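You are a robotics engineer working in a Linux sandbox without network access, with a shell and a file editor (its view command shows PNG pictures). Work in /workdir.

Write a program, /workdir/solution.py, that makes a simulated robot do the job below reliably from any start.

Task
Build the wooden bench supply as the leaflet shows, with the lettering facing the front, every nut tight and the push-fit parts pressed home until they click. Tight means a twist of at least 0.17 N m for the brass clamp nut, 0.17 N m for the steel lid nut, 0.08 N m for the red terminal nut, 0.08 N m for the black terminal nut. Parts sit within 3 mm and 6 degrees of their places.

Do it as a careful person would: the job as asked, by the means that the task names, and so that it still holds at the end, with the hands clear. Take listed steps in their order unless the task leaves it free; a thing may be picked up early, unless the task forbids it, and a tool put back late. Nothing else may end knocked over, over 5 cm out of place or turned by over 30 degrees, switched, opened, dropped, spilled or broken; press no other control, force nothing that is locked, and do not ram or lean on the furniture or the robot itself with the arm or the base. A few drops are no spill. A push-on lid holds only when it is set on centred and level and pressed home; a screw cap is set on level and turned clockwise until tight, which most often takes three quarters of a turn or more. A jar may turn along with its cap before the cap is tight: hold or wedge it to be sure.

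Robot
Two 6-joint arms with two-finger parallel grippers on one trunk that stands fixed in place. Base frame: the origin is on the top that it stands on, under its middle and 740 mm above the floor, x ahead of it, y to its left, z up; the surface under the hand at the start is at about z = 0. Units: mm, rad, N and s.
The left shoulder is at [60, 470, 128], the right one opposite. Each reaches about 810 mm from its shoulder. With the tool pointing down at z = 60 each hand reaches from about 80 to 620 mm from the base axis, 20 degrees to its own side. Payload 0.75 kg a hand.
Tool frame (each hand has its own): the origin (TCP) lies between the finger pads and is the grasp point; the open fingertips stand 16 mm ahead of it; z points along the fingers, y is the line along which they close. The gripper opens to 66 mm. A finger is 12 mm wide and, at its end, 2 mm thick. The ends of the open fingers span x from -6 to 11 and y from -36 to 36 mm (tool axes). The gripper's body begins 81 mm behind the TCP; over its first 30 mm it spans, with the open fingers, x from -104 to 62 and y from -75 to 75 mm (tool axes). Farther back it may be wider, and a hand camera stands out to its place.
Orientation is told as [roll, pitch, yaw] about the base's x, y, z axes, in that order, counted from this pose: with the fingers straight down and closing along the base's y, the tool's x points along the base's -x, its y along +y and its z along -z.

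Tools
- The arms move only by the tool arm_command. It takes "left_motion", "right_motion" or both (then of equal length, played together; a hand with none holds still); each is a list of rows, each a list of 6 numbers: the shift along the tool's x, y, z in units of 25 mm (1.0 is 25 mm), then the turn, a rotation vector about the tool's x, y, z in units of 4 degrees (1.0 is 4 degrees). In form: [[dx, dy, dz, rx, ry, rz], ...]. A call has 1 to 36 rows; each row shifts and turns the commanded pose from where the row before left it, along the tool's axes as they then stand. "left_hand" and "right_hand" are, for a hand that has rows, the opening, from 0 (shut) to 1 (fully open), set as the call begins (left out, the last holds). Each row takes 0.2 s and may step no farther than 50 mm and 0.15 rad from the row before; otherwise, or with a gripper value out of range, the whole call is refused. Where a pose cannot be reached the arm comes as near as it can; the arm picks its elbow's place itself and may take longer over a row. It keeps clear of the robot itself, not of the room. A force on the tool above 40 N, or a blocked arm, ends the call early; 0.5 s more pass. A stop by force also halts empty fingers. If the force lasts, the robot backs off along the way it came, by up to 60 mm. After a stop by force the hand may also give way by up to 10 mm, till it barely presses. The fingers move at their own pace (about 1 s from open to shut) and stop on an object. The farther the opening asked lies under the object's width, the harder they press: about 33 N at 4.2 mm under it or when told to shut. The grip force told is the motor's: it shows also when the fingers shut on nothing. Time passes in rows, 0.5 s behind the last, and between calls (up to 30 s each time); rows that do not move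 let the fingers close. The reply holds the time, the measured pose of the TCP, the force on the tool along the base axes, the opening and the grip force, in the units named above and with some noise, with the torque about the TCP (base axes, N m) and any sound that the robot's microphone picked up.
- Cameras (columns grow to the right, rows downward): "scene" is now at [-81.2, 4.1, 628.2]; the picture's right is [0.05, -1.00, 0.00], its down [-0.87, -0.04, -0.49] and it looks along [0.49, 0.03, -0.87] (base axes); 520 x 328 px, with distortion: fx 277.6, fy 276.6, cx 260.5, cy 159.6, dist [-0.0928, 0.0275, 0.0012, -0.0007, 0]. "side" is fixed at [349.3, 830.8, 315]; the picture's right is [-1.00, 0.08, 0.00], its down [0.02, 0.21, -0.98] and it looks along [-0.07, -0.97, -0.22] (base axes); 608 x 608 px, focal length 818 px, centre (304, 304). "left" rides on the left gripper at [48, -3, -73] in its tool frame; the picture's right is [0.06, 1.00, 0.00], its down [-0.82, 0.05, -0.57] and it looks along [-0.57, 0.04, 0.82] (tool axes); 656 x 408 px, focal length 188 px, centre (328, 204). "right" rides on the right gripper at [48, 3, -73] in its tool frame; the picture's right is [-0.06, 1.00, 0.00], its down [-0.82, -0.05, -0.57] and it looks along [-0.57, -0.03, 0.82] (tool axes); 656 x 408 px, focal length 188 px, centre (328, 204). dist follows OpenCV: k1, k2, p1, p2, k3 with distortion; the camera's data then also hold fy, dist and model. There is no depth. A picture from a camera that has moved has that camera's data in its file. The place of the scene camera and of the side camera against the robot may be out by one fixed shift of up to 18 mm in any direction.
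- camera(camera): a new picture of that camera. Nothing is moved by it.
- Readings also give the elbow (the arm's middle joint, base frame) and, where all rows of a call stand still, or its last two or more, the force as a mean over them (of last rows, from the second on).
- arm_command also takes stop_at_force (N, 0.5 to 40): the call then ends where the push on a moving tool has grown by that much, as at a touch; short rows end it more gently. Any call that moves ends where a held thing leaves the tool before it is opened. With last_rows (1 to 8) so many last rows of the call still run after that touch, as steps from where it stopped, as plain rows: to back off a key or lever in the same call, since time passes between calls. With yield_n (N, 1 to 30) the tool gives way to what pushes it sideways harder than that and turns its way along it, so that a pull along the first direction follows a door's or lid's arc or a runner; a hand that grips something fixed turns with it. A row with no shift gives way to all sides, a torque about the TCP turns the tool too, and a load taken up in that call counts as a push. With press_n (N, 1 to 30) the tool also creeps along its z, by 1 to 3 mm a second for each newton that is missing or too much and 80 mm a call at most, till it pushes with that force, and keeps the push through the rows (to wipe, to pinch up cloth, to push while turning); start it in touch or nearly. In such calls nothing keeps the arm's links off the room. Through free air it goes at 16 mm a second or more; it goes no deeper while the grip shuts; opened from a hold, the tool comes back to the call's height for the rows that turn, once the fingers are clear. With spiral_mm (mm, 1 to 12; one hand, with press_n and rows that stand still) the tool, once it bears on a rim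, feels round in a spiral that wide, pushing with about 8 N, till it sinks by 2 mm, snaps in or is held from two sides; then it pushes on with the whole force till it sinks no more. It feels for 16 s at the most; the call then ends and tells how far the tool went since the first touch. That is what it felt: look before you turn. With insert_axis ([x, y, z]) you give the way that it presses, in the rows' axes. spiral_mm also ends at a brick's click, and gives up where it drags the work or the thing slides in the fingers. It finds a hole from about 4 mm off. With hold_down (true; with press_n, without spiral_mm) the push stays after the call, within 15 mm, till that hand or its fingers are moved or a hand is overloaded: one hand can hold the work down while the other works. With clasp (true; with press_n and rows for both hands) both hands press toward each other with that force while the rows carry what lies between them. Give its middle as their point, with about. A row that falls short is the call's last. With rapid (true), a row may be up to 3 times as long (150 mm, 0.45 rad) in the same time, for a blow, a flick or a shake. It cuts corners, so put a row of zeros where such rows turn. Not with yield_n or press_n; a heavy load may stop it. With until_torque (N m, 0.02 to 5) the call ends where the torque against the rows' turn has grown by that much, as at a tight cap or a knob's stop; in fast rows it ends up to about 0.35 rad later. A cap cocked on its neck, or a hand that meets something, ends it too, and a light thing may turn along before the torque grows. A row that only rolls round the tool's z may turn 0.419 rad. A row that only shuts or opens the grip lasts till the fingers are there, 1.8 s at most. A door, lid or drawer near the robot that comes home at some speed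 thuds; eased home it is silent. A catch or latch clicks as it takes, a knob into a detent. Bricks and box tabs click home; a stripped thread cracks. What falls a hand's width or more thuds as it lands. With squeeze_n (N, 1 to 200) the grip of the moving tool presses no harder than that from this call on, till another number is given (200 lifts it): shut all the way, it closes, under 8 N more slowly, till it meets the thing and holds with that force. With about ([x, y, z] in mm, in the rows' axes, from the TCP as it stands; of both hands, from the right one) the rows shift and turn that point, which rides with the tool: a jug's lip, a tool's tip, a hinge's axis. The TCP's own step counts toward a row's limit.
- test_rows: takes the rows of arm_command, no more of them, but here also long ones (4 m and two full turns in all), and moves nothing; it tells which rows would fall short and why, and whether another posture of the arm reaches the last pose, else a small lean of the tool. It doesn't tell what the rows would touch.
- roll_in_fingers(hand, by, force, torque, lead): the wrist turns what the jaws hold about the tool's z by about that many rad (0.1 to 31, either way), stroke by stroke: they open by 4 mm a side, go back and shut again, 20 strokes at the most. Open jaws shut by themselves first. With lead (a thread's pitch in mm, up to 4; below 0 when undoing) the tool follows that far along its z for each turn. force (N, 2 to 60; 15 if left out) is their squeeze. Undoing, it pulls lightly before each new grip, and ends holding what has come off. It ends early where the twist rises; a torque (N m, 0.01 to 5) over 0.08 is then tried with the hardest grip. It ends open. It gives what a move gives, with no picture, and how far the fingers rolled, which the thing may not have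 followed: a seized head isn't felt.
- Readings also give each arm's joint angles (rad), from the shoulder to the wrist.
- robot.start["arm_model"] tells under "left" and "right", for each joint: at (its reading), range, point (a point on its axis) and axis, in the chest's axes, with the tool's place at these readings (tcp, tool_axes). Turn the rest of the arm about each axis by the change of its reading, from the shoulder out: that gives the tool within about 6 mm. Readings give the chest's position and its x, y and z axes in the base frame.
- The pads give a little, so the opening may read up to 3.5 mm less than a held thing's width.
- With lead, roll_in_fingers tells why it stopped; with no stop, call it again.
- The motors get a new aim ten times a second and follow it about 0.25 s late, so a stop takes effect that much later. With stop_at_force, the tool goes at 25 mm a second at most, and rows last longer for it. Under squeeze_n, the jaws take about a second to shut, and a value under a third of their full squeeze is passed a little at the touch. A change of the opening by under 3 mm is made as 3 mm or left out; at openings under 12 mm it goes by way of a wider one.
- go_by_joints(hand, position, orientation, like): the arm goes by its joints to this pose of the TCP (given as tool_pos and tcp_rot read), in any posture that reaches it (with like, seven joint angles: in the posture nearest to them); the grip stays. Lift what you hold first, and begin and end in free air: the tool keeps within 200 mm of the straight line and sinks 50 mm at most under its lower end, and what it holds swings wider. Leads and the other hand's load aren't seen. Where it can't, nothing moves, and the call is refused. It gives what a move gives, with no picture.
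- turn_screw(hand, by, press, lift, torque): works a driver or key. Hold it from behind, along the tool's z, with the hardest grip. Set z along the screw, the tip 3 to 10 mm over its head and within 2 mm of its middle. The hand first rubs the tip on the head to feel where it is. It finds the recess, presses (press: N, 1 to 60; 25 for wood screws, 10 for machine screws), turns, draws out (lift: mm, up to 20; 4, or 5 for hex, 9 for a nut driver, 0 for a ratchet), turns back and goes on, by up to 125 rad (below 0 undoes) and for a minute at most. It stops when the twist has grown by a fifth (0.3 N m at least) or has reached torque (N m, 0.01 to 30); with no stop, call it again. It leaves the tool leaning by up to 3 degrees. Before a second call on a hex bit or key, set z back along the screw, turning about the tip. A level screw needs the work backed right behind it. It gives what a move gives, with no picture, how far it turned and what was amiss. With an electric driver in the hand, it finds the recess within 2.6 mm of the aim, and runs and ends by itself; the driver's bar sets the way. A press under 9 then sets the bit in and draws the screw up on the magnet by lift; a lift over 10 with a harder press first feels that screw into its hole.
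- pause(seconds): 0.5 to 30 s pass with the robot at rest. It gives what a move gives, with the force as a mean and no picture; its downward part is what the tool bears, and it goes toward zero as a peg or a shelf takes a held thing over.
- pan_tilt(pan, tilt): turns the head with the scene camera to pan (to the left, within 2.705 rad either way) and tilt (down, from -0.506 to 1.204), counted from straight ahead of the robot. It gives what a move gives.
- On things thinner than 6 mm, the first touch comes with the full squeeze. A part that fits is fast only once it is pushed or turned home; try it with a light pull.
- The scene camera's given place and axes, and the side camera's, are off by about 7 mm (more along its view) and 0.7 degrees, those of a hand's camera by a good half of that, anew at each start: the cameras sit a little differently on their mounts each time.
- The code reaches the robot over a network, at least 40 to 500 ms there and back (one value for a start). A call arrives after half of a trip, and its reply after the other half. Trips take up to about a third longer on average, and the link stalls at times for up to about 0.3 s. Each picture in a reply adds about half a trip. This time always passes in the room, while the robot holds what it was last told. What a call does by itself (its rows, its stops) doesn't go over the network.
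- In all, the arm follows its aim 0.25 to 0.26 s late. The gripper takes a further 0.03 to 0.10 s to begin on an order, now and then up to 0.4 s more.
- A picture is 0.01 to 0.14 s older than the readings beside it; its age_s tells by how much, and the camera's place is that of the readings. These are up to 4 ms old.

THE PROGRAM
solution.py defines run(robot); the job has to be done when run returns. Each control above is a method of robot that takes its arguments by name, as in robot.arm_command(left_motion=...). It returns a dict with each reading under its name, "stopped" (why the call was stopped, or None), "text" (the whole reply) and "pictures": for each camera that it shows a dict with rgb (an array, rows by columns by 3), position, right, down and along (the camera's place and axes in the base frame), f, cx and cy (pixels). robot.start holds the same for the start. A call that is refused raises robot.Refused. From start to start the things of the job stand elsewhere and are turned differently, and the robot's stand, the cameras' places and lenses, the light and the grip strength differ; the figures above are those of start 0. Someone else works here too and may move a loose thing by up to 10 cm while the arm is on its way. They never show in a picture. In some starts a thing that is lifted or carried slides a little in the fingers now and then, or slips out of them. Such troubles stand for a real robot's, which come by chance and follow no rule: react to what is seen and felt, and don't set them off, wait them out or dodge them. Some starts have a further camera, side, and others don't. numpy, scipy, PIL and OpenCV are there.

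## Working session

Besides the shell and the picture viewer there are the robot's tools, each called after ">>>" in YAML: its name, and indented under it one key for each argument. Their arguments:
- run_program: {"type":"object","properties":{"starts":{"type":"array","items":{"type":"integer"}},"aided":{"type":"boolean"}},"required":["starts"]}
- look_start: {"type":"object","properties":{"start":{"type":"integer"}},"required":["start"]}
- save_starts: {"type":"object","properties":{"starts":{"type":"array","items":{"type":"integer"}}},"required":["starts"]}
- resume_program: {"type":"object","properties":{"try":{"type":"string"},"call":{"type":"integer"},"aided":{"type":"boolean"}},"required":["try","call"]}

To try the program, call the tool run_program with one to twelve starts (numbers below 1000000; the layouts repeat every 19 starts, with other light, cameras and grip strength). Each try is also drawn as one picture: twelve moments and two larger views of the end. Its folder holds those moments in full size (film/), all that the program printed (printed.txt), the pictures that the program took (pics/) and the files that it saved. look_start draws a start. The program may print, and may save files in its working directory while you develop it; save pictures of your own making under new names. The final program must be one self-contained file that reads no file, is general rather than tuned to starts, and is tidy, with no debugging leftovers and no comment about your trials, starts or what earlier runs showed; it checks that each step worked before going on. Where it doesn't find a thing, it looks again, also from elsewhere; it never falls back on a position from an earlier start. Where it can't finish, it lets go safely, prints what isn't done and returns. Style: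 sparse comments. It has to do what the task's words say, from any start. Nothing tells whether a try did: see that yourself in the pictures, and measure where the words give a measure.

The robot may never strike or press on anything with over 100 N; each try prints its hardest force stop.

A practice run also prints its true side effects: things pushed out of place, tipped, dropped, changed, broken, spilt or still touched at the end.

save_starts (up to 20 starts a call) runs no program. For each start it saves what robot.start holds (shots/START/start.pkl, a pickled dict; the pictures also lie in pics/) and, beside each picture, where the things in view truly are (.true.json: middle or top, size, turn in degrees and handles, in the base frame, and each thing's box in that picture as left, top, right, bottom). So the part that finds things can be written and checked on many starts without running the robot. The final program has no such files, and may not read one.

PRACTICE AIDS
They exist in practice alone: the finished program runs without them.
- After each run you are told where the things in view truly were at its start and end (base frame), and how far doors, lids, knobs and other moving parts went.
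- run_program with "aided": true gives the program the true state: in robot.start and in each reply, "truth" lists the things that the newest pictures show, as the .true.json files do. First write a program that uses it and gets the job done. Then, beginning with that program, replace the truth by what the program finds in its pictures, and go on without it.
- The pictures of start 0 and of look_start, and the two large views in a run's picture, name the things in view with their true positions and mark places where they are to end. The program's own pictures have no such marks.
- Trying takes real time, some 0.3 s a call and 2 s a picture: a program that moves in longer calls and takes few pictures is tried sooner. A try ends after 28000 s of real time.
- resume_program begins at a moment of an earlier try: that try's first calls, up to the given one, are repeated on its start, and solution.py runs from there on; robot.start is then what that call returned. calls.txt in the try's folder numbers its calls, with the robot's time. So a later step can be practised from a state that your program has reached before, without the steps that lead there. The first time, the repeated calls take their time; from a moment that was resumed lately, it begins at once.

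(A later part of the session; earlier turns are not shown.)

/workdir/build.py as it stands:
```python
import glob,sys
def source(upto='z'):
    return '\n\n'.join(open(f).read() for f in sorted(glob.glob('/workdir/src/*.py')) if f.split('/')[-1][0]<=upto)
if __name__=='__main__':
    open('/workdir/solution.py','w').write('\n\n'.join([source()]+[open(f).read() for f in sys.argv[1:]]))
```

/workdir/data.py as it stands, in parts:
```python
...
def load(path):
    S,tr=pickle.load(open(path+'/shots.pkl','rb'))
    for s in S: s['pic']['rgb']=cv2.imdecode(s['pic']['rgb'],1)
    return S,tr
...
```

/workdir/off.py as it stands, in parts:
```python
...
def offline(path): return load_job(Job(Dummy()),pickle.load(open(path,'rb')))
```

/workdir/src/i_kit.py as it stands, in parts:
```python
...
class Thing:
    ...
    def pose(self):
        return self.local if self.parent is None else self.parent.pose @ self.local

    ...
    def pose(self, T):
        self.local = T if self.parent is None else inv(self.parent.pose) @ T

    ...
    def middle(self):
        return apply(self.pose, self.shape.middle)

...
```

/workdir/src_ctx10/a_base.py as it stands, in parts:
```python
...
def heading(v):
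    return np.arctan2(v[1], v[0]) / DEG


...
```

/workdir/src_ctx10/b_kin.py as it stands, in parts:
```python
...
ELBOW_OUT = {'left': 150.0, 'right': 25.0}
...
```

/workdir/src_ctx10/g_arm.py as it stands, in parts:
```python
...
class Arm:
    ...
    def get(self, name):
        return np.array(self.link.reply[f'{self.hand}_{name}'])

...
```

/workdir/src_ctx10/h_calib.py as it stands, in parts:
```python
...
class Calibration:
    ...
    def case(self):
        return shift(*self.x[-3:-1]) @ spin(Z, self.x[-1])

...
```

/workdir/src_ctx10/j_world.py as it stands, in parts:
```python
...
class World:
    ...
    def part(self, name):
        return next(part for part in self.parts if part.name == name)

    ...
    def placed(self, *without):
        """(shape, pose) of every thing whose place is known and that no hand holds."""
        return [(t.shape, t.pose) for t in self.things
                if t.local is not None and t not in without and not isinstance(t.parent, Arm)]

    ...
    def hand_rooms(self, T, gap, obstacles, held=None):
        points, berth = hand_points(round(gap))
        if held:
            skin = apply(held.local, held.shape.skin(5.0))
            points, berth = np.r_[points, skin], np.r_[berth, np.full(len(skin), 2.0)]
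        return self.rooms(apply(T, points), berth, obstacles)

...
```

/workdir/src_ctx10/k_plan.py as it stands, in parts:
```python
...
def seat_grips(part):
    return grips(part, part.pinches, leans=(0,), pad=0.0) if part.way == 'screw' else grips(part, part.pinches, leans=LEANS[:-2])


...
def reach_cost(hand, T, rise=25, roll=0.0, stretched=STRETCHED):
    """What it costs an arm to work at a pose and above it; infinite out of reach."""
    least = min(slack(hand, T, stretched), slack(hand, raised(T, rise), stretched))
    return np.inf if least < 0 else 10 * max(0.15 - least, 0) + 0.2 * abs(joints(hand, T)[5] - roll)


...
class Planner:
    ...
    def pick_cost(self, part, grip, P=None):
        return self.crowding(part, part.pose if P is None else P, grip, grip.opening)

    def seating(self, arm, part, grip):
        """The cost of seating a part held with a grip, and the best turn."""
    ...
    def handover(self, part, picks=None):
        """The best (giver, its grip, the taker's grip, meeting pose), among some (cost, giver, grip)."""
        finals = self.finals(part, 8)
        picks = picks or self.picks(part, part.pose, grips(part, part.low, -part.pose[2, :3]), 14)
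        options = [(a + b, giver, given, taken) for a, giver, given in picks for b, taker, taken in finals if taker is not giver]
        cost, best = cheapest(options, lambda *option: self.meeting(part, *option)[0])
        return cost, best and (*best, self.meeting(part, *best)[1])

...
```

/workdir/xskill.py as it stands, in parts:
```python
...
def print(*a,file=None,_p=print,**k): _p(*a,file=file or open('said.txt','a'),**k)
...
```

```bash
cd /workdir; cat xdev.py xskill.py e9.py e10.py nt.sh res.sh off.py; cat src/e_models.py
```

```text
np.set_printoptions(precision=1,suppress=True,linewidth=200)
import pickle,os,re,time
NAMES={'transformer':'ring transformer','disc':'steel clamp disc','brass nut':'brass clamp nut','board':'green regulator board','heat sink':'finned heat sink','capacitor':'blue smoothing capacitor','back panel':'black back panel','front panel':'cream front panel','lid':'plywood supply lid','lid nut':'steel lid nut','voltmeter':'black panel voltmeter','outlet':'blue charging outlet','switch':'red rocker switch','knob':'white voltage knob','case':'plywood supply case'}
def pack(v,tag):
    return dict(tag=tag,h=v.arm.hand,png=cv2.imencode('.png',v.rgb)[1],gains=np.ones(3),pose=v.pose,tool=v.tool,gap=v.gap,f=v.f,centre=v.centre)
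def g6(A,B): return gap6(A,B)*[1,1,1,1/DEG,1/DEG,1/DEG]
class Overtime(Exception): pass
LIMIT=[1e18]
class Spy:
    def __init__(s,robot,n=0): s.r,s.n,s.start,s.Refused,s.truth,s.log=robot,n,robot.start,robot.Refused,robot.start.get('truth',[]),open('log.txt','w');s.rec=open('rec.pkl','wb')
    def __getattr__(s,k):
        def f(**a):
            if time.time()>LIMIT[0]: raise Overtime()
            s.n+=1;r=getattr(s.r,k)(**a)
            if k!='camera': pickle.dump((s.n,k,a,{x:y for x,y in r.items() if x not in('pictures','truth','text')}),s.rec);s.rec.flush()
            if r.get('truth'):
                s.truth=r['truth']
                for t in s.truth:
                    if 'case' in t['name']:
                        c=np.r_[t['centre'][:2],t['yaw']]
                        if 'c' in vars(s) and abs(c-s.c).max()>1.5: note('   ! case moved',c-s.c,'by call',s.n);abs(c-s.c).max()>8 and print('   ! case moved',c-s.c,'by call',s.n)
                        if 'c' not in vars(s) or abs(c-s.c).max()>1.5: s.c=c
            if re.search('crack|thud',r['text']): print('  #',s.n,extra(r)[-60:])
            if k!='camera': s.log.write(f"#{s.n} {k} { {x:(len(y) if x.endswith('motion') else y) for x,y in a.items()} }\n{r['text']}\n");s.log.flush()
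            return r
        return f
def extra(r): return ' | '.join(l for l in r['text'].split('\n') if not re.match(r'(time_s|left[_ ]|right[_ ]|chest|head pan|stops so far|$)',l))
def note(*a):
    with open('notes.txt','a') as f: print(*a,file=f)
SHOTS=[0]
def shot(name,views,items,size=330):
    ims=[]
    for view in views:
        uvs=[view.project(apply(T,Outline(view,s,T,(),1.5).points)) for s,T in items]
        u=uvs[0] if len(uvs[0]) else np.array([[0,0],view.size]);c=(u.min(0)+u.max(0))/2;r=max((u.max(0)-u.min(0)).max()/2+14,30);k=size/2/r
        im=cv2.warpAffine(np.clip(view.rgb[...,::-1],0,255).astype(np.uint8),np.array([[-k,0,size/2+c[0]*k],[0,-k,size/2+c[1]*k]]),(size,size),flags=cv2.INTER_CUBIC)
        for j,uv in enumerate(uvs):
            for p in np.rint((c-uv)*k+size/2).astype(int):
                if 0<=p.min() and p.max()<size: im[p[1],p[0]]=[(0,255,255),(255,0,255),(255,255,0)][j%3]
        for col,w in(((0,0,0),3),((255,255,255),1)): cv2.putText(im,name,(3,14),0,.45,col,w)
        ims.append(im)
    SHOTS[0]+=1;os.makedirs('o',exist_ok=True);cv2.imwrite(f'o/{SHOTS[0]:03d}_{name.split()[0]}.png',np.hstack(ims))
def save(job,tag):
    ids={id(t):k for k,t in enumerate(job.world.things+job.arms)}
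    pickle.dump(dict(n=job.link.robot.n,arms=[{k:v for k,v in vars(a).items() if k not in('link','held','hold')} for a in job.arms],held=[ids.get(id(a.held)) for a in job.arms],holds=[a.hold and vars(a.hold) for a in job.arms],
        things=[(ids.get(id(t.parent)),{k:v for k,v in vars(t).items() if k in('local','done','turn','fast','last_seen')}) for t in job.world.things],elbow=dict(ELBOW_OUT),start=job.world.case_start,
        leaflet=[(s.low,s.high) for t in job.world.things if t.name=='leaflet' for s in t.shape.solids]),open(f'ck_{tag}.pkl','wb'));note('ck',tag,job.link.robot.n)
def load_job(job,d):
    job.world.case_start=d.get('start',d['things'][0][1]['local'])
    if d['leaflet']: job.world.add_fixture('leaflet',[Solid(a,b,WHITE) for a,b in d['leaflet']])
    allt=job.world.things+job.arms;ELBOW_OUT.update(d['elbow'])
    for a,v,h,g in zip(job.arms,d['arms'],d['held'],d['holds']):
        vars(a).update(v);a.held=None if h is None else allt[h]
        if g:
            a.hold=Grip.__new__(Grip);vars(a.hold).update(g)
            if h is not None and hasattr(allt[h],'seat'): a.hold=next((k for k in seat_grips(allt[h]) if np.allclose(k.pose,a.hold.pose)),a.hold)
    for t,(p,v) in zip(job.world.things,d['things']): vars(t).update(v);t.parent=None if p is None else allt[p]
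    return job
def restore(robot,path):
    d=pickle.load(open(path,'rb'));spy=Spy(robot,d['n']);spy.start=dict(robot.start,pictures={h:spy.camera(camera=h)['pictures'][h] for h in SIDE})
    if 'left_tool_pos' not in spy.start: spy.start=dict(spy.pause(seconds=.5),pictures=spy.start['pictures'])
    return load_job(Job(spy),d)
def tpose(t): return shift(*t['centre'][:2])@spin(Z,t['yaw'])
def from_truth(job,tr):
    W=job.world;tr=list(tr)
    for p in W.parts:
        t=next((t for t in tr if t['name']==NAMES.get(p.name)),None)
        if t is None: continue
        tr.remove(t);T=tpose(t)@shift(z=t['foot_top_z'][0])
        p.pose=T@{'board':shift(z=1.6),'lid':shift(z=7),'voltmeter':shift(z=14),'heat sink':shift(z=9)@spin(X,103)@shift(z=-12.5),'capacitor':shift(0,12.5,11)@spin(X,90),
          'switch':shift(z=7.7)@spin(Y,-82),'outlet':shift(0,-2,7.8)@spin(X,79)}.get(p.name,np.eye(4))
        if p.name=='front panel': W.rack.pose=tpose(t)
    for p in W.parts:
        if p.name in('heat sink','capacitor','switch','outlet') and p.local is not None:
            T=p.nearest_rest(p.pose);p.pose=raised(T,min(W.support(p,T),6))
def true_in_case(job,name):
    r=job.link.robot;r.camera(camera='scene');c=[t for t in r.truth if t['name']==NAMES['case']][0]
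    return [(apply(inv(tpose(c)),t['centre']).round(1).tolist(),'yaw',round(wrap(t['yaw']-c['yaw'])),'tilt',t['tilt'],t['foot_top_z']) for t in r.truth if t['name']==NAMES[name]],c['centre'][:2],c['yaw']
def part(job,name,k=0): return [p for p in job.world.parts if p.name==name][k]
import traceback
def safe(f,*a,**k):
    try: return f(*a,**k)
    except Overtime: raise
    except Exception: note('HOOK',traceback.format_exc()[-300:])
def hook(cls,name,after,before=lambda *a,**k:None):
    f=getattr(cls,name)
    def g(*a,**k):
        b=safe(before,*a,**k);r=f(*a,**k);safe(after,r,b,*a,**k);return r
    setattr(cls,name,g)
JOB=[None]
def N(): return '#%d'%JOB[0].link.robot.n
def perr(p): return g6(np.eye(4),inv(p.seated)@p.pose)
def keep(name,V,**more):
    os.makedirs('k',exist_ok=True);W=JOB[0].world
    pickle.dump(dict(views=[pack(v,name) for v in V],poses=[None if t.local is None else t.pose for t in W.things],held=[isinstance(t.parent,Arm) for t in W.things],truth=JOB[0].link.robot.truth,**more),open(f'k/{JOB[0].link.robot.n:04d}_{name.replace(" ","_")}.pkl','wb'))
def _m(ok,P0,job,p,V,*a,**k):
    s=Finder(job.world,V).judge(p,p.pose)[0];shot(f'{p.name} pick {s:.2f} {N()}',V,[(p.shape,p.pose)]);note(N(),f' measure {p.name} {ok} {s:.2f}',g6(P0,p.pose));keep('measure '+p.name,V,before=P0)
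hook(Hands,'measure',_m,lambda job,p,*a,**k:p.pose)
def _t(F,P0,job,p,V,*a,**k): shot(p.name+' host %.2f '%F.score+N(),V,[(p.shape,p.pose)]);note(N(),f'   track {p.name} {F.score:.2f} n{F.count:.0f}',g6(P0,p.pose))
hook(Hands,'track',_t,lambda job,p,*a,**k:p.pose)
def _h(F,L,job,arm,v,**k): p=arm.held;shot(p.name+' held %.2f '%F.score+N(),[v],[(p.shape,v.tool@p.local)]);note(N(),f'   hold {F.score:.2f}',g6(L,p.local),arm.get('finger_gap'));keep('hold '+p.name,[v],before=L,local=p.local)
hook(Hands,'check_hold',_h,lambda job,arm,v,**k:arm.held.local)
def _c(e,n,arm,*a,**k):
    if arm.held: note(N(),f'  close_in({arm.link.robot.n-n})',perr(arm.held) if hasattr(arm.held,'seat') else '')
hook(Arm,'close_in',_c,lambda arm,*a,**k:arm.link.robot.n)
hook(Arm,'dip',lambda r,b,arm,mm,*a,**k:(mm>0.5 or not k) and note(N(),'     dip %.1f'%mm,*a,perr(arm.held)[:3] if arm.held else arm.pose[:3,3],arm.get('ft_force').round(),extra(arm.link.reply)))
hook(Assembly,'observe',lambda r,b,job,arm,*a,**k:note('     seen',perr(arm.held),verdict(job,arm.held)))
hook(Assembly,'present',lambda r,b,job,arm,*a,**k:note(N(),'presented',perr(arm.held),verdict(job,arm.held)))
hook(Arm,'roll',lambda r,b,arm,to,*a,**k:arm.held and note(N(),'     roll %.2f lag %.3f tw %.2f'%(arm.rolled,SIDE[arm.hand]*arm.aim[5]-arm.rolled,arm.twist),perr(arm.held)[:3],arm.get('ft_force').round(),arm.get('finger_gap'),extra(arm.link.reply)[:70]))
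def truths(p): return [t for t in JOB[0].link.robot.truth if t['name']==NAMES.get(p.name)]
hook(Assembly,'nut_height',lambda r,b,job,arm,p:note(N(),'   nut at %.1f'%r,[t['foot_top_z'] for t in truths(p)]))
def _i(F,b,job,p,V): shot(p.name+' inspect %.2f '%F.score+N(),V,[(p.shape,p.pose)]);note(N(),'  inspect %.2f'%F.score,perr(p),verdict(job,p))
hook(Assembly,'inspect',_i,lambda job,p,V:keep('inspect '+p.name,V))
def _f(r,b,job,p,arm,g,*a): note(N(),'fetch',p.name,arm.hand,r,'lean %.0f'%tilt_of(arm.pose[:3,2],-Z),g6(inv(g.pose),p.local) if r else '')
hook(Hands,'fetch',_f)
for _n in('put_down','hand_over','find','find_case','press','lower'): hook(Job,_n,lambda r,b,job,*a,_n=_n,**k:note(N(),_n,'done'))
def _s(r,b,arm,*a,**k):
    e=extra(arm.link.reply)
    if e and 'torque grew' not in e and not e.startswith(('right joints','left joints')): note(N(),'      !',e[:200])
hook(Arm,'send',_s)
hook(Assembly,'present',lambda *a:None,lambda job,arm:save(job,'held%d'%job.world.parts.index(arm.held)))
import collections
STAT=collections.Counter()
for _c,_n in((Job,'put_down'),(Job,'find'),(Job,'press'),(Job,'find_case'),(Job,'stroke'),(Job,'fetch')): hook(_c,_n,lambda *a,**k:None,lambda *a,_n=_n,**k:STAT.update([_n]))
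hook(Arm,'close_in',lambda r,b,arm,T,*a,**k:a[1:2]==(3.0,) and STAT.update(['probe']))
def verdict(job,p):
    "true misfit of a part, in the case's frame"
    r=job.link.robot;c=[t for t in r.truth if t['name']==NAMES['case']];U=truths(p)
    if not c or not U: return ''
    C=tpose(c[0]);S=inv(job.world.case.pose)@p.seated;k=apply(S,p.shape.corners);m=(k.min(0)+k.max(0))/2
    t=min(U,key=lambda t:norm(apply(inv(C),t['centre'])-m));d=apply(inv(C),t['centre'])-m
    return 'true %.0f %.0f %.0f yaw %s tilt %s'%(*d,'-' if p.turns is ANY_TURN else round(wrap(t['yaw']-c[0]['yaw'])),t['tilt'])+(' h%.0f'%np.diff(t['foot_top_z'])[0])*int(p.thin)
def _d(r,t0,job,p):
    line=' '.join([N(),p.name,'snap'*p.fast,verdict(job,p),'%.0fs'%(time.time()-t0),*(f'{k}{v}' for k,v in STAT.items() if v>1 or k not in('fetch','probe'))]);STAT.clear()
    print(line,file=open('sum.txt','a'));note('==',line);save(job,'done%d'%job.world.parts.index(p))
hook(Job,'install',_d,lambda job,p:time.time())
_fit=Job.fit_part
def _fp(job,p,a):
    try: return _fit(job,p,a)
    except Trouble as e: note(N(),'TROUBLE',e);print(N(),p.name,'TROUBLE',e,file=open('sum.txt','a'));raise
Job.fit_part=_fp
import sys
def print(*a,file=None,_p=print,**k): _p(*a,file=file or open('said.txt','a'),**k)
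def say(*a): sys.stdout.write(' '.join(map(str,a))+'\n')
def begin(robot):
    if os.path.exists('/workdir/resume.txt'):
        JOB[0]=restore(robot,open('/workdir/resume.txt').read().strip());return JOB[0]
    job=JOB[0]=Job(Spy(robot));job.prepare();print('missing',[p.name for p in job.world.parts if p.local is None],ELBOW_OUT);save(job,'prep');return job
SKIP=()
def run(robot):
    t0=time.time();job=begin(robot);bad=[]
    for k,p in enumerate(job.world.parts):
        if not p.done and k not in SKIP:
            LIMIT[0]=min(time.time()+900,t0+6000)
            try: job.install(p)
            except Exception as e:
                bad.append(p.name);say(N(),p.name,type(e).__name__,'' if isinstance(e,(Trouble,Overtime)) else traceback.format_exc()[-400:])
                if len(bad)>2 or p.name=='lid' or time.time()>t0+6000: return
                LIMIT[0]=time.time()+200
                try:
                    job.back_off()
                    for a in job.arms:
                        if a.held: job.stow(a)
                except Exception as e: say('cannot go on',e);return
                job.link.awaited=None
    LIMIT[0]=1e18;job.finish();say('end %.0f s'%(time.time()-t0),N(),bad)
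def tr2(job):
    r=job.link.robot;r.camera(camera='scene');U={t['name'][:7]:t for t in r.truth if 'disc' in t['name'] or 'board' in t['name']}
    if len(U)<2: return list(U)
    a,b=U['steel c'],U['green r'];return '%.1f'%norm(np.array(a['centre'])-b['centre']),a['tilt'],b['tilt']
def rock_out(job,arm):
    save(job,'both');start=arm.pose;g=job.other(arm);g0=g.pose
    def rep(tag): note(N(),tag,'moved',g6(np.eye(4),inv(start)@arm.pose),'giver',g6(g0,g.pose)[:3],'F',(arm.get('ft_force')@arm.pose[:3,:3]).round(),'T',(arm.get('wrist_torque')@arm.pose[:3,:3]*100).round(),arm.get('finger_gap'),g.get('finger_gap'),tr2(job))
    rep('clasped')
    for k in(1,2): arm.line(backed(start,4*k),3.0,free=False);rep('pull')
    for k in range(2,14):
        arm.line(backed(start,min(4*k,12+2*k)-12)@spin(X,min(4*k,20)*(-1)**k)@shift(z=-12),3.0,free=False);rep('rock');job.link.picture(arm.hand)
    arm.line(backed(start,60),4.0);rep('out')
Job.rock_out=rock_out
def run(robot):
    job=begin(robot);LIMIT[0]=time.time()+900
    p=job.world.parts[1];say('wedged',job.world.wedged(p),(inv(job.world.part('board').pose)@p.pose)[:3,3] if p.local is not None else None)
    try:
        arm=job.take(p);say('held',arm.hand);job.stow(arm);job.take(p);say('taken from the table')
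    except Exception as e: say(N(),type(e).__name__,e,'' if isinstance(e,(Trouble,Overtime)) else traceback.format_exc()[-400:])
#!/bin/bash
# nt.sh run from to [filter-out]
awk -v a=$2 -v b=$3 '{if (match($0,/^#[0-9]+/)) n=substr($0,2,RLENGTH-1)+0; if(n>=a&&n<=b) print}' /workdir/runs/*$1/notes.txt | grep -v "${4:-^ck}" | sed 's/  */ /g; s/\[ /[/g; s/-0\. /0 /g; s/\. / /g; s/\.\]/]/g' | cut -c1-120
#!/bin/bash
# res.sh run tag script : resume from a checkpoint
cd /workdir; p=$(ls -d runs/$1* | tail -1); echo /workdir/$p/ck_$2.pkl > resume.txt; python3 build.py xdev.py xskill.py $3
python3 -c "
import pickle;print('$p'[5:],pickle.load(open('$p/ck_$2.pkl','rb'))['n'])"
import pickle,os,sys
from build import source
exec(source()+open('/workdir/xdev.py').read())
class Dummy:
    Refused=RuntimeError
    start=pickle.load(open('/workdir/shots/0/start.pkl','rb'))
def offline(path): return load_job(Job(Dummy()),pickle.load(open(path,'rb')))
# ---------------------------------------------------------------- the kit, in mm and rgb

LOOKS = []


def material(*looks, spread=1.0):
    """A material by its colours from shade to glare; a single colour stands for a matt one."""
    looks = np.float32(looks)
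    LOOKS.append((looks if len(looks) > 1 else looks * np.float32([[0.45], [1], [1.45]]), spread))
    return len(LOOKS) - 1


MAT_COLOUR = (120, 150, 130)
MAT, PINE = material(MAT_COLOUR, spread=0.5), material((182, 136, 90))
FOAM, CREAM = material((70, 71, 76), spread=0.65), material((190, 180, 152))
WOOD = material((24, 15, 9), (55, 34, 21), (150, 103, 70), (232, 144, 100), (165, 128, 108), (76, 62, 46))
BLACK = material((14, 15, 14), (48, 48, 49), (86, 86, 86), spread=0.8)
WHITE = material((78, 80, 78), (205, 202, 197), (255, 255, 255), spread=0.7)
STEEL = material((90, 102, 97), (58, 70, 65), (60, 61, 65), (112, 112, 118), (191, 190, 197), (255, 255, 255), spread=0.65)
BRASS = material((62, 58, 24), (165, 128, 55), (218, 172, 75), (255, 222, 105), (255, 255, 160), (255, 255, 255), (208, 216, 150),
                 (180, 168, 85))
COPPER = material((50, 30, 11), (111, 62, 32), (165, 93, 50), (238, 156, 96))
RED = material((65, 20, 17), (185, 50, 45), (250, 66, 60), (250, 105, 98))
BLUE = material((18, 35, 66), (38, 66, 124), (59, 101, 196), (95, 132, 235))
NAVY = material((18, 23, 40), (38, 43, 70), (52, 57, 96), (95, 102, 135))
GREEN = material((12, 34, 22), (22, 66, 42), (44, 116, 77), (82, 152, 112), (130, 195, 158), (54, 88, 66), (20, 36, 26))
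HOLE = material((14, 9, 5), (45, 38, 26), (100, 88, 72))
DISPLAY = material((38, 20, 22), (70, 42, 43), (130, 68, 66))
SIDES = (-1, 1)
UPRIGHT, ON_SIDE, UPSIDE_DOWN = np.eye(4), spin(X, 90), spin(X, 180)


@functools.lru_cache(None)
def fingers(gap):
    knee = rectangle(-18.0, 17.2, 4.7, 23.2)
    one = [prism(knee, -29, 16.5, BLACK, rectangle(-1.3, 8.9, 0, 0.9)),
           prism(rectangle(-27.2, 17, 7.3, 27), -54, -29, BLACK, knee),
           rod(15.5, -51.5, 13, -27.5, -6, BLACK, weight=0).moved(spin(X, 90)),
           box(-21, 20.5, 6, 27, -79, -54, BLACK, weight=0)]
    one = [s.moved(shift(y=gap / 2)) for s in one]
    return Shape(one + [s.moved(np.diag([1.0, -1, 1, 1])) for s in one], matt=True)


@functools.lru_cache(None)
def gripper_body():
    s = [box(x, x + 11, -78, 78, -105, -79, BLACK) for x in range(-22, 22, 11)]
    s += [box(x, x + 14, -21, 21, -100, -72, BLACK) for x in range(22, 64, 14)]
    s += [box(x, x + 11, -35, 35, -140, -100, BLACK) for x in range(-110, 22, 11)]
    return Shape(s + [box(-25, 25, -30, 30, -215, -140, BLACK)])


def post(x, y, r, z0, z1, colour=STEEL, tip=1.0):
    return [rod(x, y, r, z0, z1 - 3 * tip, colour, n=12), rod(x, y, r, z1 - 3 * tip, z1, colour, top=r - tip, n=12)]


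def case_solids():
    s = [box(-75, 75, -85, 85, 4, 12, WOOD), box(-60, 60, -70, 70, 0, 4, BLACK, weight=0), rod(0, 42, 27, 12, 13, BLACK, n=32),
         rod(0, 42, 7, 13, 30, WHITE), rod(0, 42, 2.6, 30, 57, STEEL, n=12)]
    for k in SIDES:
        s += [box(70 * k, 75 * k, -85, 85, 12, 72, WOOD), box(66 * k, 70 * k, -77.2, 77.2, 12, 72, WOOD),
              rod(54 * k, 62, 3.6, 12, 70.5, BRASS, n=12), *post(54 * k, 62, 2.5, 70.5, 92.3)]
        s += [box(66 * k, 70 * k, 80.8 * j, 85 * j, 12, 72, WOOD) for j in SIDES]
        s += [rod(46 * k, y, 3.5, 12, 21, WHITE, n=12) for y in (-24, -48)] + [rod(46 * k, 12 * k - 36, 1.6, 21, 27, STEEL, n=8, weight=0)]
    return s


def lid_solids():
    s, x = [], -75
    for x0, x1, half in ((-58.1, -13.2, 13.1), (-2.1, 18.15, 6.1), (37.2, 50.5, 9.5)):
        s += [box(x, x0, -85, 85, -6, 0, WOOD), box(x0, x1, -85, -12 - half, -6, 0, WOOD), box(x0, x1, half - 12, 85, -6, 0, WOOD)]
        x = x1
    s += [box(x, 75, -85, 85, -6, 0, WOOD), box(-29.5, 29.5, 28.75, 40.25, 17.7, 27.7, PINE)]
    for k in SIDES:
        s += [decal(circle(54 * k, 62, 2.7, 12), 0, HOLE), box(20.4 * k, 29.5 * k, 29.5, 39.5, 0, 17.7, PINE)]
    for x, colour in ((-48, RED), (-8, BLACK)):
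        s += [rod(x, -58, 8.7, 0, 4, colour), rod(x, -58, 2.3, 4, 14.3, BRASS, n=12)]
    return s + [rod(44, -58, 5, 0, 2, STEEL, n=12), rod(44, -58, 2.5, 2, 13.8, STEEL, n=12)]


def board_solids():
    a = np.linspace(-36, 36, 5) * DEG
    s = [box(-52, 52, -21, 21, -1.6, 0, GREEN), box(-4.8, 4.8, -18.7, -3.3, 0, 14, BLUE), box(-4.7, 4.7, 5.3, 16.8, 0, 4.9, BLACK),
         decal(np.r_[[(-22, 0)], np.c_[-22 - 15.3 * np.cos(a), 15.3 * np.sin(a)]], 0, WHITE)]
    s += [decal(circle(46 * k, 12 * k, 2.1, 10), 0, HOLE, weight=0.5) for k in SIDES]
    return s + [decal(circle(x, 0, 1, 8), 0, HOLE, 2, weight=0.5) for x in (-27, -17, 11, 37)]


def sink_solids():
    s = [box(-16, 16, -4, 0, 0, 30, STEEL), box(-5, 5, -8.5, -4, 3, 17, BLACK, weight=0.3)]
    s += [box(7.6 * k - 0.8, 7.6 * k + 0.8, 0, 8.7, 0, 30, STEEL) for k in range(-2, 3)]
    return s + [rod(13 * k, 0, 0.8, -5, 0, STEEL, n=8) for k in SIDES]


def capacitor_solids():
    a = np.linspace(-24, 24, 4) * DEG
    s = [rod(0, 0, 11, 0, 28.8, NAVY, n=24), rod(0, 0, 11, 28.8, 30, NAVY, top=10.3, n=24), decal(circle(0, 0, 8.28), 30, STEEL),
         prism(11.2 * np.c_[-np.cos(a), np.sin(a)], 1, 28.8, WHITE)]
    return s + [rod(5 * k, 0, 0.8, -5, 0, STEEL, n=8) for k in SIDES]


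def plug_solids(cap, body, colour):
    """A part that clicks into the lid; cap and body are half width, half depth and height."""
    (a, b, high), (c, d, low) = cap, body
    return [box(-a, a, -b, b, 0, high, colour), box(-c, c, -d, d, 1.2 - low, 0, BLACK),
            prism(rectangle(1.2 - c, c - 1.2, 1.2 - d, d - 1.2), -low, 1.2 - low, BLACK, rectangle(-c, c, -d, d))]


def outlet_solids():
    return plug_solids((11.8, 8, 8), (9.9, 6, 12), BLUE) + [
        decal(rectangle(-6.7, 6.7, -3.3, 3.3), 8, STEEL, weight=0.5), decal(rectangle(-5.9, 5.9, -2.5, 2.5), 8, BLACK, 2, weight=0.5)]


def switch_solids():
    rocker = np.array(rectangle(-6, 6, -9, 9))
    return plug_solids((8, 11, 7.8), (6.3, 9.5, 12), RED) + [Solid(np.c_[rocker, [7] * 4], np.c_[rocker, (8.2, 8.2, 12, 12)], RED)]


def voltmeter_solids():
    return plug_solids((24.3, 14.9, 8.7), (22.2, 13, 14), BLACK) + [
        decal(rectangle(-21, 21, -10, 10), 8.7, DISPLAY, weight=0.3), decal(rectangle(-21.1, 21.1, -14.1, -11.05), 8.7, WHITE)]


def nut_solids(r, foot, height, colour):
    return [rod(0, 0, 0.55 * r, 0, foot, colour, weight=0), rod(0, 0, r, foot, height, colour), decal(circle(0, 0, 2.65, 12), height, HOLE)]


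def knob_solids():
    return [rod(0, 0, 10.85, 0, 17, WHITE), decal(circle(0, 0, 3, 12), 0, HOLE).moved(UPSIDE_DOWN)]


def transformer_solids():
    return [rod(0, 0, 25, 0, 3.3, COPPER, top=28.3, n=28), rod(0, 0, 28.3, 3.3, 25.9, COPPER, n=28),
            rod(0, 0, 28.3, 25.9, 30, COPPER, top=24.7, n=28), decal(circle(0, 0, 10.3), 30, HOLE, weight=0.7)]


def disc_solids():
    return [rod(0, 0, 21.6, 0, 2.2, STEEL, n=28), rod(0, 0, 9.6, 2.2, 4, STEEL, weight=0.5), decal(circle(0, 0, 3.1, 12), 4, HOLE)]


def rack_solids():
    s = [box(-57.3, 57.3, -179, 60, 0, 6, PINE), box(-57, 2, -238, -179, 0, 6, PINE), box(-47.7, 47.7, -146.6, -122.7, 6, 16, FOAM),
         rod(-28, -209, 10, 6, 16, PINE, weight=0)]
    for k in SIDES:
        s += [box(27 * k, 36 * k, -76.6, -43, 6, 18, PINE)] + [box(-42.5, 42.5, y + 1.7 * k, y + 9 * k, 6, 22, PINE) for y in (0, 45)]
    return s


def stand_solids():
    """The robot's own camera post and arm bases."""
    mast = Solid(np.c_[circle(0, 0, 24), [110] * 20], np.c_[circle(-170, 0, 24), [620] * 20], BLACK)
    return [mast, rod(0, 0, 50, 0, 45, BLACK), rod(0, 0, 36, 45, 110, BLACK),
            *(rod(60, 470 * k, r, 0, z, BLACK) for k in SIDES for r, z in ((108, 14), (75, 170)))]
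```

```bash
cd /workdir; rm -f resume.txt; cp -r src src_ctx11; ls runs | tail -25; for r in runs/037*; do echo $r; grep -n "clasped\|pull\|rock\|out " $r/notes.txt | sed 's/  */ /g' | cut -c1-200; cat $r/printed.txt | tail -12 | cut -c1-200; done
```

```text
033_start54
033_start55
034_start50
034_start53
035_start57
035_start65
036_start76
036_start77
036_start78
036_start79
036_start80
036_start81
036_start82
036_start83
037_start89
037_start96
038_start114
038_start116
038_start117
038_start118
038_start119
038_start120
038_start121
038_start122
039_start114
runs/037_start89
7:#123 clasped moved [0. 0. 0. 0. 0. 0.] giver [0. 0. 0.] F [ 2. 5. -4.] T [ -0. -15. -11.] 1.4 15.1 ('33.7', 53, 50)
8:#125 pull moved [-1.2 0.7 -1.9 -0.4 0. -0.2] giver [-2.4 -1.2 0.2] F [-1. -3. 3.] T [ 11. -6. -15.] 1.4 15.1 ('32.8', 53, 50)
9:#127 pull moved [-2.1 1.3 -3.7 -0.6 -0.1 -0. ] giver [-4.1 -2. 0.6] F [-1. -2. 4.] T [ 13. -8. -10.] 1.4 15.1 ('32.8', 53, 50)
10:#129 rock moved [-1.8 3.1 -3. 7. -0.1 0.3] giver [-3.7 -1.9 0.6] F [-2. -5. 4.] T [-34. -5. -5.] 2.0 15.1 ('33.0', 50, 48)
11:#132 rock moved [ -2.9 -1.2 -8.3 -12.3 -0.2 0.1] giver [-6.8 -4.2 2. ] F [0. 7. 3.] T [34. -1. -2.] 2.8 15.1 ('32.6', 53, 50)
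12:#135 rock moved [-2.9 5.5 -9.2 15.1 -0. 0.6] giver [-7.3 -4.9 2.7] F [-4. -3. 7.] T [-37. 3. 6.] 3.4 15.1 ('33.7', 50, 47)
13:#138 rock moved [ -2. -3. -15. -20.1 -0.3 -0.1] giver [-9.4 -6.6 5.4] F [-0. 6. 6.] T [45. -1. 0.] 3.9 15.4 ('32.9', 56, 53)
14:#141 rock moved [ -2.8 6. -15.2 19. -0.1 0.3] giver [-9.8 -6.7 5.4] F [-5. -4. 11.] T [-33. -5. 6.] 3.9 15.1 ('33.0', 51, 48)
15:#144 rock moved [ -2.7 -1.9 -19.2 -20.5 -0.3 -0.1] giver [-11. -7.9 6.6] F [-2. 7. 8.] T [36. -2. -5.] 3.4 15.1 ('33.0', 54, 51)
16:#147 rock moved [ -2.8 6.6 -19.2 19. 0. 0.3] giver [-10.1 -7.2 6.6] F [-4. -3. 12.] T [-30. 0. 2.] 3.1 15.1 ('34.0', 51, 49)
17:#150 rock moved [ -3. -1.9 -23.2 -20.4 -0.2 -0.2] giver [-12. -8.6 7.4] F [-1. 5. 7.] T [28. 2. -8.] 2.8 15.1 ('33.0', 53, 50)
18:#153 rock moved [ -3.3 6.9 -23.3 18.8 -0.2 0.2] giver [-11. -8. 7.2] F [-5. -3. 12.] T [-21. 1. 0.] 2.5 15.1 ('33.0', 52, 49)
wedged True [-23.5 -22.3  -2.9]
#156 Trouble the disc slipped out of the fingers 
runs/037_start96
7:#127 clasped moved [0. 0. 0. 0. 0. 0.] giver [0. 0. 0.] F [-3. 0. 0.] T [16. 9. 5.] 1.4 14.8 ('20.5', 50, 48)
8:#129 pull moved [ 1.4 0.1 -0.7 -0.1 0.3 0.1] giver [-1.3 -1.1 0. ] F [-3. 1. 5.] T [ 15. -14. 1.] 1.3 14.8 ('20.5', 50, 48)
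9:#131 pull moved [ 2.1 0.6 -1.9 -0.2 0.7 0.1] giver [-1.9 -2. 0.8] F [-6. 3. 8.] T [ 16. -16. 8.] 1.4 14.8 ('20.5', 50, 49)
10:#133 rock moved [ 3.5 4. -4.2 7.4 0.4 -0.1] giver [-3.6 -3. 1.3] F [ 2. -1. 4.] T [-29. -18. 10.] 1.4 14.9 ('19.7', 53, 52)
11:#136 rock moved [ 4.5 0.4 -5.6 -12. 0.8 -0.9] giver [-5.1 -4.6 3. ] F [-1. 2. 6.] T [ 40. -12. -7.] 3.2 14.9 ('21.0', 50, 49)
12:#139 rock moved [ 5.7 7.6 -9.3 15.4 0.8 -0.3] giver [-6.1 -6.4 3.9] F [ 4. -1. 4.] T [-45. -5. 12.] 2.0 15.1 ('19.7', 56, 55)
wedged True [  8.7 -16.2  -2.9]
#142 Trouble the disc slipped out of the fingers 
```

```bash
cd /workdir; python3 - <<'E'
import json,glob
for s in (1,13,20,32,39,51):
    for f in glob.glob(f'shots/{s}/*scene*.true.json')+glob.glob(f'shots/{s}/pics/*scene*.true.json'):
        d=json.load(open(f))
        L=d if isinstance(d,list) else d.get('things',d)
        for t in L:
            if any(k in t['name'] for k in('disc','board','rack','tray')): print(s,{k:v for k,v in t.items() if k not in('box',)})
E
```

```text
1 {'name': 'steel clamp disc', 'centre': [189.0, 278.0, 18.0], 'size': [44.0, 42.0, 4.0], 'yaw': -88.0, 'tilt': 0, 'foot_top_z': [16.0, 20.0]}
1 {'name': 'green regulator board', 'centre': [173.0, 269.0, 26.0], 'size': [104.0, 42.0, 16.0], 'yaw': 94.0, 'tilt': 1, 'foot_top_z': [17.0, 34.0]}
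13 {'name': 'steel clamp disc', 'centre': [223.0, 221.0, 18.0], 'size': [44.0, 42.0, 4.0], 'yaw': -90.0, 'tilt': 2, 'foot_top_z': [15.0, 21.0]}
13 {'name': 'green regulator board', 'centre': [247.0, 243.0, 25.0], 'size': [104.0, 42.0, 16.0], 'yaw': -1.0, 'tilt': 2, 'foot_top_z': [16.0, 35.0]}
```

```bash
cd /workdir; cat runs/038_start120/sum.txt | cut -c1-150; cat runs/038_start120/printed.txt | head -20| cut -c1-200; ls runs/038_start120/*.pkl | head -30; cat runs/038_start119/sum.txt | cut -c1-150
```

```text
#222 transformer TROUBLE the transformer did not go home
#248 transformer  true 1 0 -0 yaw - tilt 0 196s fetch2 find1 press2
#282 disc  true -1 -0 -0 yaw - tilt 0 63s
#404 brass nut  true -1 -1 -0 yaw - tilt 0 363s stroke8
#481 board  true -1 -0 -1 yaw 0 tilt 0 141s press2
#545 heat sink snap true -1 0 -0 yaw 0 tilt 0 119s probe2
#690 capacitor snap true 0 -0 -0 yaw 0 tilt 0 386s probe12
#690 back panel TROUBLE no grip was found for the back panel
#705 back panel TROUBLE no grip was found for the back panel
#719 back panel TROUBLE no grip was found for the back panel
#733 back panel TROUBLE no grip was found for the back panel
#747 back panel TROUBLE no grip was found for the back panel
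#761 back panel TROUBLE no grip was found for the back panel
#775 back panel TROUBLE no grip was found for the back panel
#840 front panel  true 0 -0 0 yaw 0 tilt 0 h60 166s find6 press1
#875 lid  true 2 0 0 yaw 1 tilt 0 65s
#1071 lid nut TROUBLE the lid nut slipped out of the fingers
#1302 lid nut  true 0 -0 0 yaw - tilt 0 483s fetch3 probe3 stroke23 put_down1
#1391 outlet snap true 2 1 1 yaw 1 tilt 0 125s fetch3 put_down2
#1423 voltmeter snap true 1 1 1 yaw 0 tilt 0 46s
#1484 switch snap true 2 0 0 yaw 0 tilt 0 100s fetch2 put_down1
#1629 red nut   453s fetch2 put_down1 stroke8
#1743 black nut   515s stroke8
#1780 knob snap true 1 1 1 yaw - tilt 0 87s
#778 back panel Trouble 
#1148 lid nut Overtime 
end 4494 s #1784 ['back panel', 'lid nut']
runs/038_start120/ck_done0.pkl
runs/038_start120/ck_done1.pkl
runs/038_start120/ck_done10.pkl
runs/038_start120/ck_done11.pkl
runs/038_start120/ck_done12.pkl
runs/038_start120/ck_done13.pkl
runs/038_start120/ck_done14.pkl
runs/038_start120/ck_done15.pkl
runs/038_start120/ck_done16.pkl
runs/038_start120/ck_done2.pkl
runs/038_start120/ck_done3.pkl
runs/038_start120/ck_done4.pkl
runs/038_start120/ck_done5.pkl
runs/038_start120/ck_done7.pkl
runs/038_start120/ck_done8.pkl
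runs/038_start120/ck_held0.pkl
runs/038_start120/ck_held1.pkl
runs/038_start120/ck_held10.pkl
runs/038_start120/ck_held11.pkl
runs/038_start120/ck_held12.pkl
runs/038_start120/ck_held13.pkl
runs/038_start120/ck_held14.pkl
runs/038_start120/ck_held15.pkl
runs/038_start120/ck_held16.pkl
runs/038_start120/ck_held2.pkl
runs/038_start120/ck_held3.pkl
runs/038_start120/ck_held4.pkl
runs/038_start120/ck_held5.pkl
runs/038_start120/ck_held7.pkl
runs/038_start120/ck_held8.pkl
#140 transformer  true 1 -0 -0 yaw - tilt 0 78s
#201 disc  true 0 0 -0 yaw - tilt 0 131s probe3
#347 brass nut  true -0 0 -0 yaw - tilt 0 371s stroke10
#430 board  true -1 0 0 yaw 0 tilt 1 172s probe5
#479 heat sink snap true 0 0 -0 yaw 0 tilt 0 95s
#524 capacitor TROUBLE the capacitor slipped out of the fingers
#583 capacitor TROUBLE the capacitor was not found
#641 capacitor TROUBLE the capacitor was not found
#699 capacitor TROUBLE the capacitor was not found
#757 capacitor TROUBLE the capacitor was not found
#815 capacitor TROUBLE the capacitor was not found
#873 capacitor TROUBLE the capacitor was not found
#996 back panel TROUBLE the back panel is not on its seat
#1054 back panel TROUBLE the back panel was not found
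#1112 back panel TROUBLE the back panel was not found
#1170 back panel TROUBLE the back panel was not found
#1228 back panel TROUBLE the back panel was not found
#1286 back panel TROUBLE the back panel was not found
#1344 back panel TROUBLE the back panel was not found
#1409 front panel  true -0 -0 -0 yaw 0 tilt 0 h60 171s fetch5 find12 probe6 press3
#1449 lid  true 1 -1 0 yaw 0 tilt 0 59s
#1559 lid nut  true -1 -1 0 yaw - tilt 0 482s stroke6
#1717 lid nut TROUBLE the lid nut slipped out of the fingers
#1794 lid nut TROUBLE the lid nut slipped out of the fingers
#1822 lid nut  true -1 0 0 yaw - tilt 0 868s fetch2 put_down1 stroke12
#1883 outlet snap true 0 -1 1 yaw -180 tilt 0 117s fetch2 put_down1
#1904 voltmeter TROUBLE the voltmeter did not come between the fingers
#1927 voltmeter TROUBLE the voltmeter did not come between the fingers
#1950 voltmeter TROUBLE the voltmeter did not come between the fingers
#1973 voltmeter TROUBLE the voltmeter did not come between the fingers
#1996 voltmeter TROUBLE the voltmeter did not come between the fingers
#2019 voltmeter TROUBLE the voltmeter did not come between the fingers
#2042 voltmeter TROUBLE the voltmeter did not come between the fingers
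```

```bash
cd /workdir; cat > t.py <<'E'
from off import *
job=offline('runs/038_start120/ck_done5.pkl');W=job.world;pl=job.planner
p=W.part('back panel');print(p.pose[:3,3],heading(p.pose[:3,0]),'case',W.case.pose[:3,3],heading(W.case.pose[:3,0]),ELBOW_OUT,'front',W.part('front panel').pose[:3,3])
for arm in job.arms:
    for g in seat_grips(p):
        rc=reach_cost(arm.hand,p.pose@g.pose)
        if rc<np.inf:
            T=p.pose@g.pose
            print(arm.hand,g.point,'lean %.0f'%(np.degrees(np.arctan2(g.pose[0,2],-g.pose[2,2]))),g.pose[1,1],'rc %.1f'%rc,'pick %.1f'%pl.pick_cost(p,g),'seat',pl.seating(arm,p,g), W.hand_rooms(T,g.opening,W.placed(p)).round(1))
print([ (t.name,t.middle.round()) for t in W.things if t.local is not None and t.parent is None])
print(pl.handover(p))
E
python3 t.py
```

```text
[521.2 158.7   6. ] -90.48415234481963 case [339.5 -96.2   0.4] -104.09741343932973 {'left': 150.0, 'right': np.float64(132.0)} front [476.1 161.5   5.8]
left [ 0.  0. 30.] lean 0 -1.0 rc 0.4 pick 0.0 seat (inf, None) [31.1 10.5 10.1 18.3 18.3]
left [ 0.  0. 30.] lean 7 -1.0 rc 0.4 pick 0.0 seat (inf, None) [30.7 10.4  9.7 18.3 18.3]
left [ 0.  0. 30.] lean -7 -1.0 rc 0.9 pick 0.0 seat (inf, None) [30.3  9.9  9.3 18.3 18.3]
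left [ 0.  0. 30.] lean 14 -1.0 rc 0.4 pick 0.0 seat (inf, None) [30.4  9.4  9.4 18.3 18.3]
left [ 0.  0. 30.] lean 21 -1.0 rc 0.4 pick 0.0 seat (inf, None) [30.2  8.8  9.2 18.3 18.3]
left [ 0.  0. 30.] lean 28 -1.0 rc 0.4 pick 0.0 seat (inf, None) [30.   7.4  9.  18.3 18.3]
left [ 0.  0. 30.] lean 35 -1.0 rc 0.3 pick 0.0 seat (inf, None) [30.   6.4  9.  18.3]
left [ 0.  0. 30.] lean 0 1.0 rc 0.2 pick 0.0 seat (inf, None) [31.1 10.4 10.1 18.3 18.3]
left [ 0.  0. 30.] lean -7 1.0 rc 1.0 pick 0.0 seat (inf, None) [30.7  9.8  9.7 18.3 18.3]
left [ 0.  0. 30.] lean 7 1.0 rc 0.2 pick 0.0 seat (inf, None) [30.3 10.3  9.2 18.3 18.3]
left [ 0.  0. 30.] lean 14 1.0 rc 0.2 pick 0.0 seat (inf, None) [29.5  9.8  8.5 18.3 18.3]
left [ 0.  0. 30.] lean 21 1.0 rc 0.2 pick 0.0 seat (inf, None) [28.9  8.2  7.9 18.3 18.3]
left [ 0.  0. 30.] lean 28 1.0 rc 0.3 pick 0.0 seat (inf, None) [28.4  6.2  7.3 18.3 18.3]
left [ 0.  0. 30.] lean 35 1.0 rc 0.3 pick 0.0 seat (inf, None) [27.9  5.9  6.9 18.3 18.3]
left [-20.   0.  30.] lean 0 -1.0 rc 0.4 pick 0.0 seat (inf, None) [31.1 10.7 10.  18.3 18.3]
left [-20.   0.  30.] lean 7 -1.0 rc 0.4 pick 0.0 seat (inf, None) [30.7 10.4  9.7 18.3 18.3]
left [-20.   0.  30.] lean -7 -1.0 rc 0.4 pick 0.0 seat (inf, None) [30.3 10.1  9.2 18.3 18.3]
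left [-20.   0.  30.] lean 14 -1.0 rc 0.4 pick 0.0 seat (inf, None) [30.4  9.6  9.4 18.3 18.3]
left [-20.   0.  30.] lean -14 -1.0 rc 1.2 pick 0.0 seat (inf, None) [29.5  9.5  8.5 18.3 18.3]
left [-20.   0.  30.] lean 21 -1.0 rc 0.4 pick 0.0 seat (inf, None) [30.2  8.6  9.2 18.3]
left [-20.   0.  30.] lean 28 -1.0 rc 0.3 pick 0.0 seat (inf, None) [30.1  7.6  9.  18.3]
left [-20.   0.  30.] lean 35 -1.0 rc 0.3 pick 0.0 seat (inf, None) [30.   6.6  9.  18.3]
left [-20.   0.  30.] lean 0 1.0 rc 0.2 pick 0.0 seat (inf, None) [31.1 10.6 10.  18.3 18.3]
left [-20.   0.  30.] lean -7 1.0 rc 0.2 pick 0.0 seat (inf, None) [30.7 10.   9.7 18.3 18.3]
left [-20.   0.  30.] lean 7 1.0 rc 0.2 pick 0.0 seat (inf, None) [30.3 10.5  9.2 18.3 18.3]
left [-20.   0.  30.] lean -14 1.0 rc 1.2 pick 0.0 seat (inf, None) [30.4  9.4  9.4 18.3 18.3]
left [-20.   0.  30.] lean 14 1.0 rc 0.2 pick 0.0 seat (inf, None) [29.5 10.   8.5 18.3 18.3]
left [-20.   0.  30.] lean 21 1.0 rc 0.3 pick 0.0 seat (inf, None) [28.9  8.   7.9 18.3 18.3]
left [-20.   0.  30.] lean 28 1.0 rc 0.3 pick 0.0 seat (inf, None) [28.4  6.4  7.3 18.3 18.3]
left [-20.   0.  30.] lean 35 1.0 rc 0.3 pick 0.0 seat (inf, None) [27.9  6.1  6.9 18.3]
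left [20.  0. 30.] lean 0 -1.0 rc 0.5 pick 0.0 seat (inf, None) [31.1 10.3 10.1 18.3 18.3]
left [20.  0. 30.] lean 7 -1.0 rc 0.4 pick 0.0 seat (inf, None) [30.7 10.2  9.7 18.3 18.3]
left [20.  0. 30.] lean 14 -1.0 rc 0.4 pick 0.0 seat (inf, None) [30.4  9.5  9.4 18.3 18.3]
left [20.  0. 30.] lean 21 -1.0 rc 0.4 pick 0.0 seat (inf, None) [30.2  8.7  9.2 18.3 18.3]
left [20.  0. 30.] lean 28 -1.0 rc 0.4 pick 0.0 seat (inf, None) [30.   7.2  9.1 18.3 18.3]
left [20.  0. 30.] lean 35 -1.0 rc 0.3 pick 0.0 seat (inf, None) [30.   6.2  9.  18.3 18.3]
left [20.  0. 30.] lean 0 1.0 rc 0.6 pick 0.0 seat (inf, None) [31.1 10.2 10.1 18.3 18.3]
left [20.  0. 30.] lean 7 1.0 rc 0.2 pick 0.0 seat (inf, None) [30.3 10.1  9.3 18.3 18.3]
left [20.  0. 30.] lean 14 1.0 rc 0.2 pick 0.0 seat (inf, None) [29.5  9.6  8.5 18.3 18.3]
left [20.  0. 30.] lean 21 1.0 rc 0.2 pick 0.0 seat (inf, None) [28.9  8.5  7.9 18.3 18.3]
left [20.  0. 30.] lean 28 1.0 rc 0.3 pick 0.0 seat (inf, None) [28.4  6.   7.4 18.3 18.3]
left [20.  0. 30.] lean 35 1.0 rc 0.3 pick 0.0 seat (inf, None) [27.9  5.7  6.9 18.3 18.3]
[('case', array([339., -96.,  47.])), ('back panel', array([521., 159.,  36.])), ('front panel', array([476., 161.,  36.])), ('lid', array([ 388., -293.,   18.])), ('lid nut', array([487., -79.,   6.])), ('lid nut', array([534., -51.,   7.])), ('outlet', array([ 242., -245.,    8.])), ('voltmeter', array([ 151., -200.,   13.])), ('switch', array([ 441., -440.,    9.])), ('red nut', array([ 304., -180.,   11.])), ('black nut', array([ 183., -311.,   11.])), ('knob', array([  92., -217.,    7.])), ('rack', array([388., 161.,  10.])), ('stand', array([-13.,   0., 310.])), ('leaflet', array([ 668., -172.,  150.]))]
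(inf, None)
```

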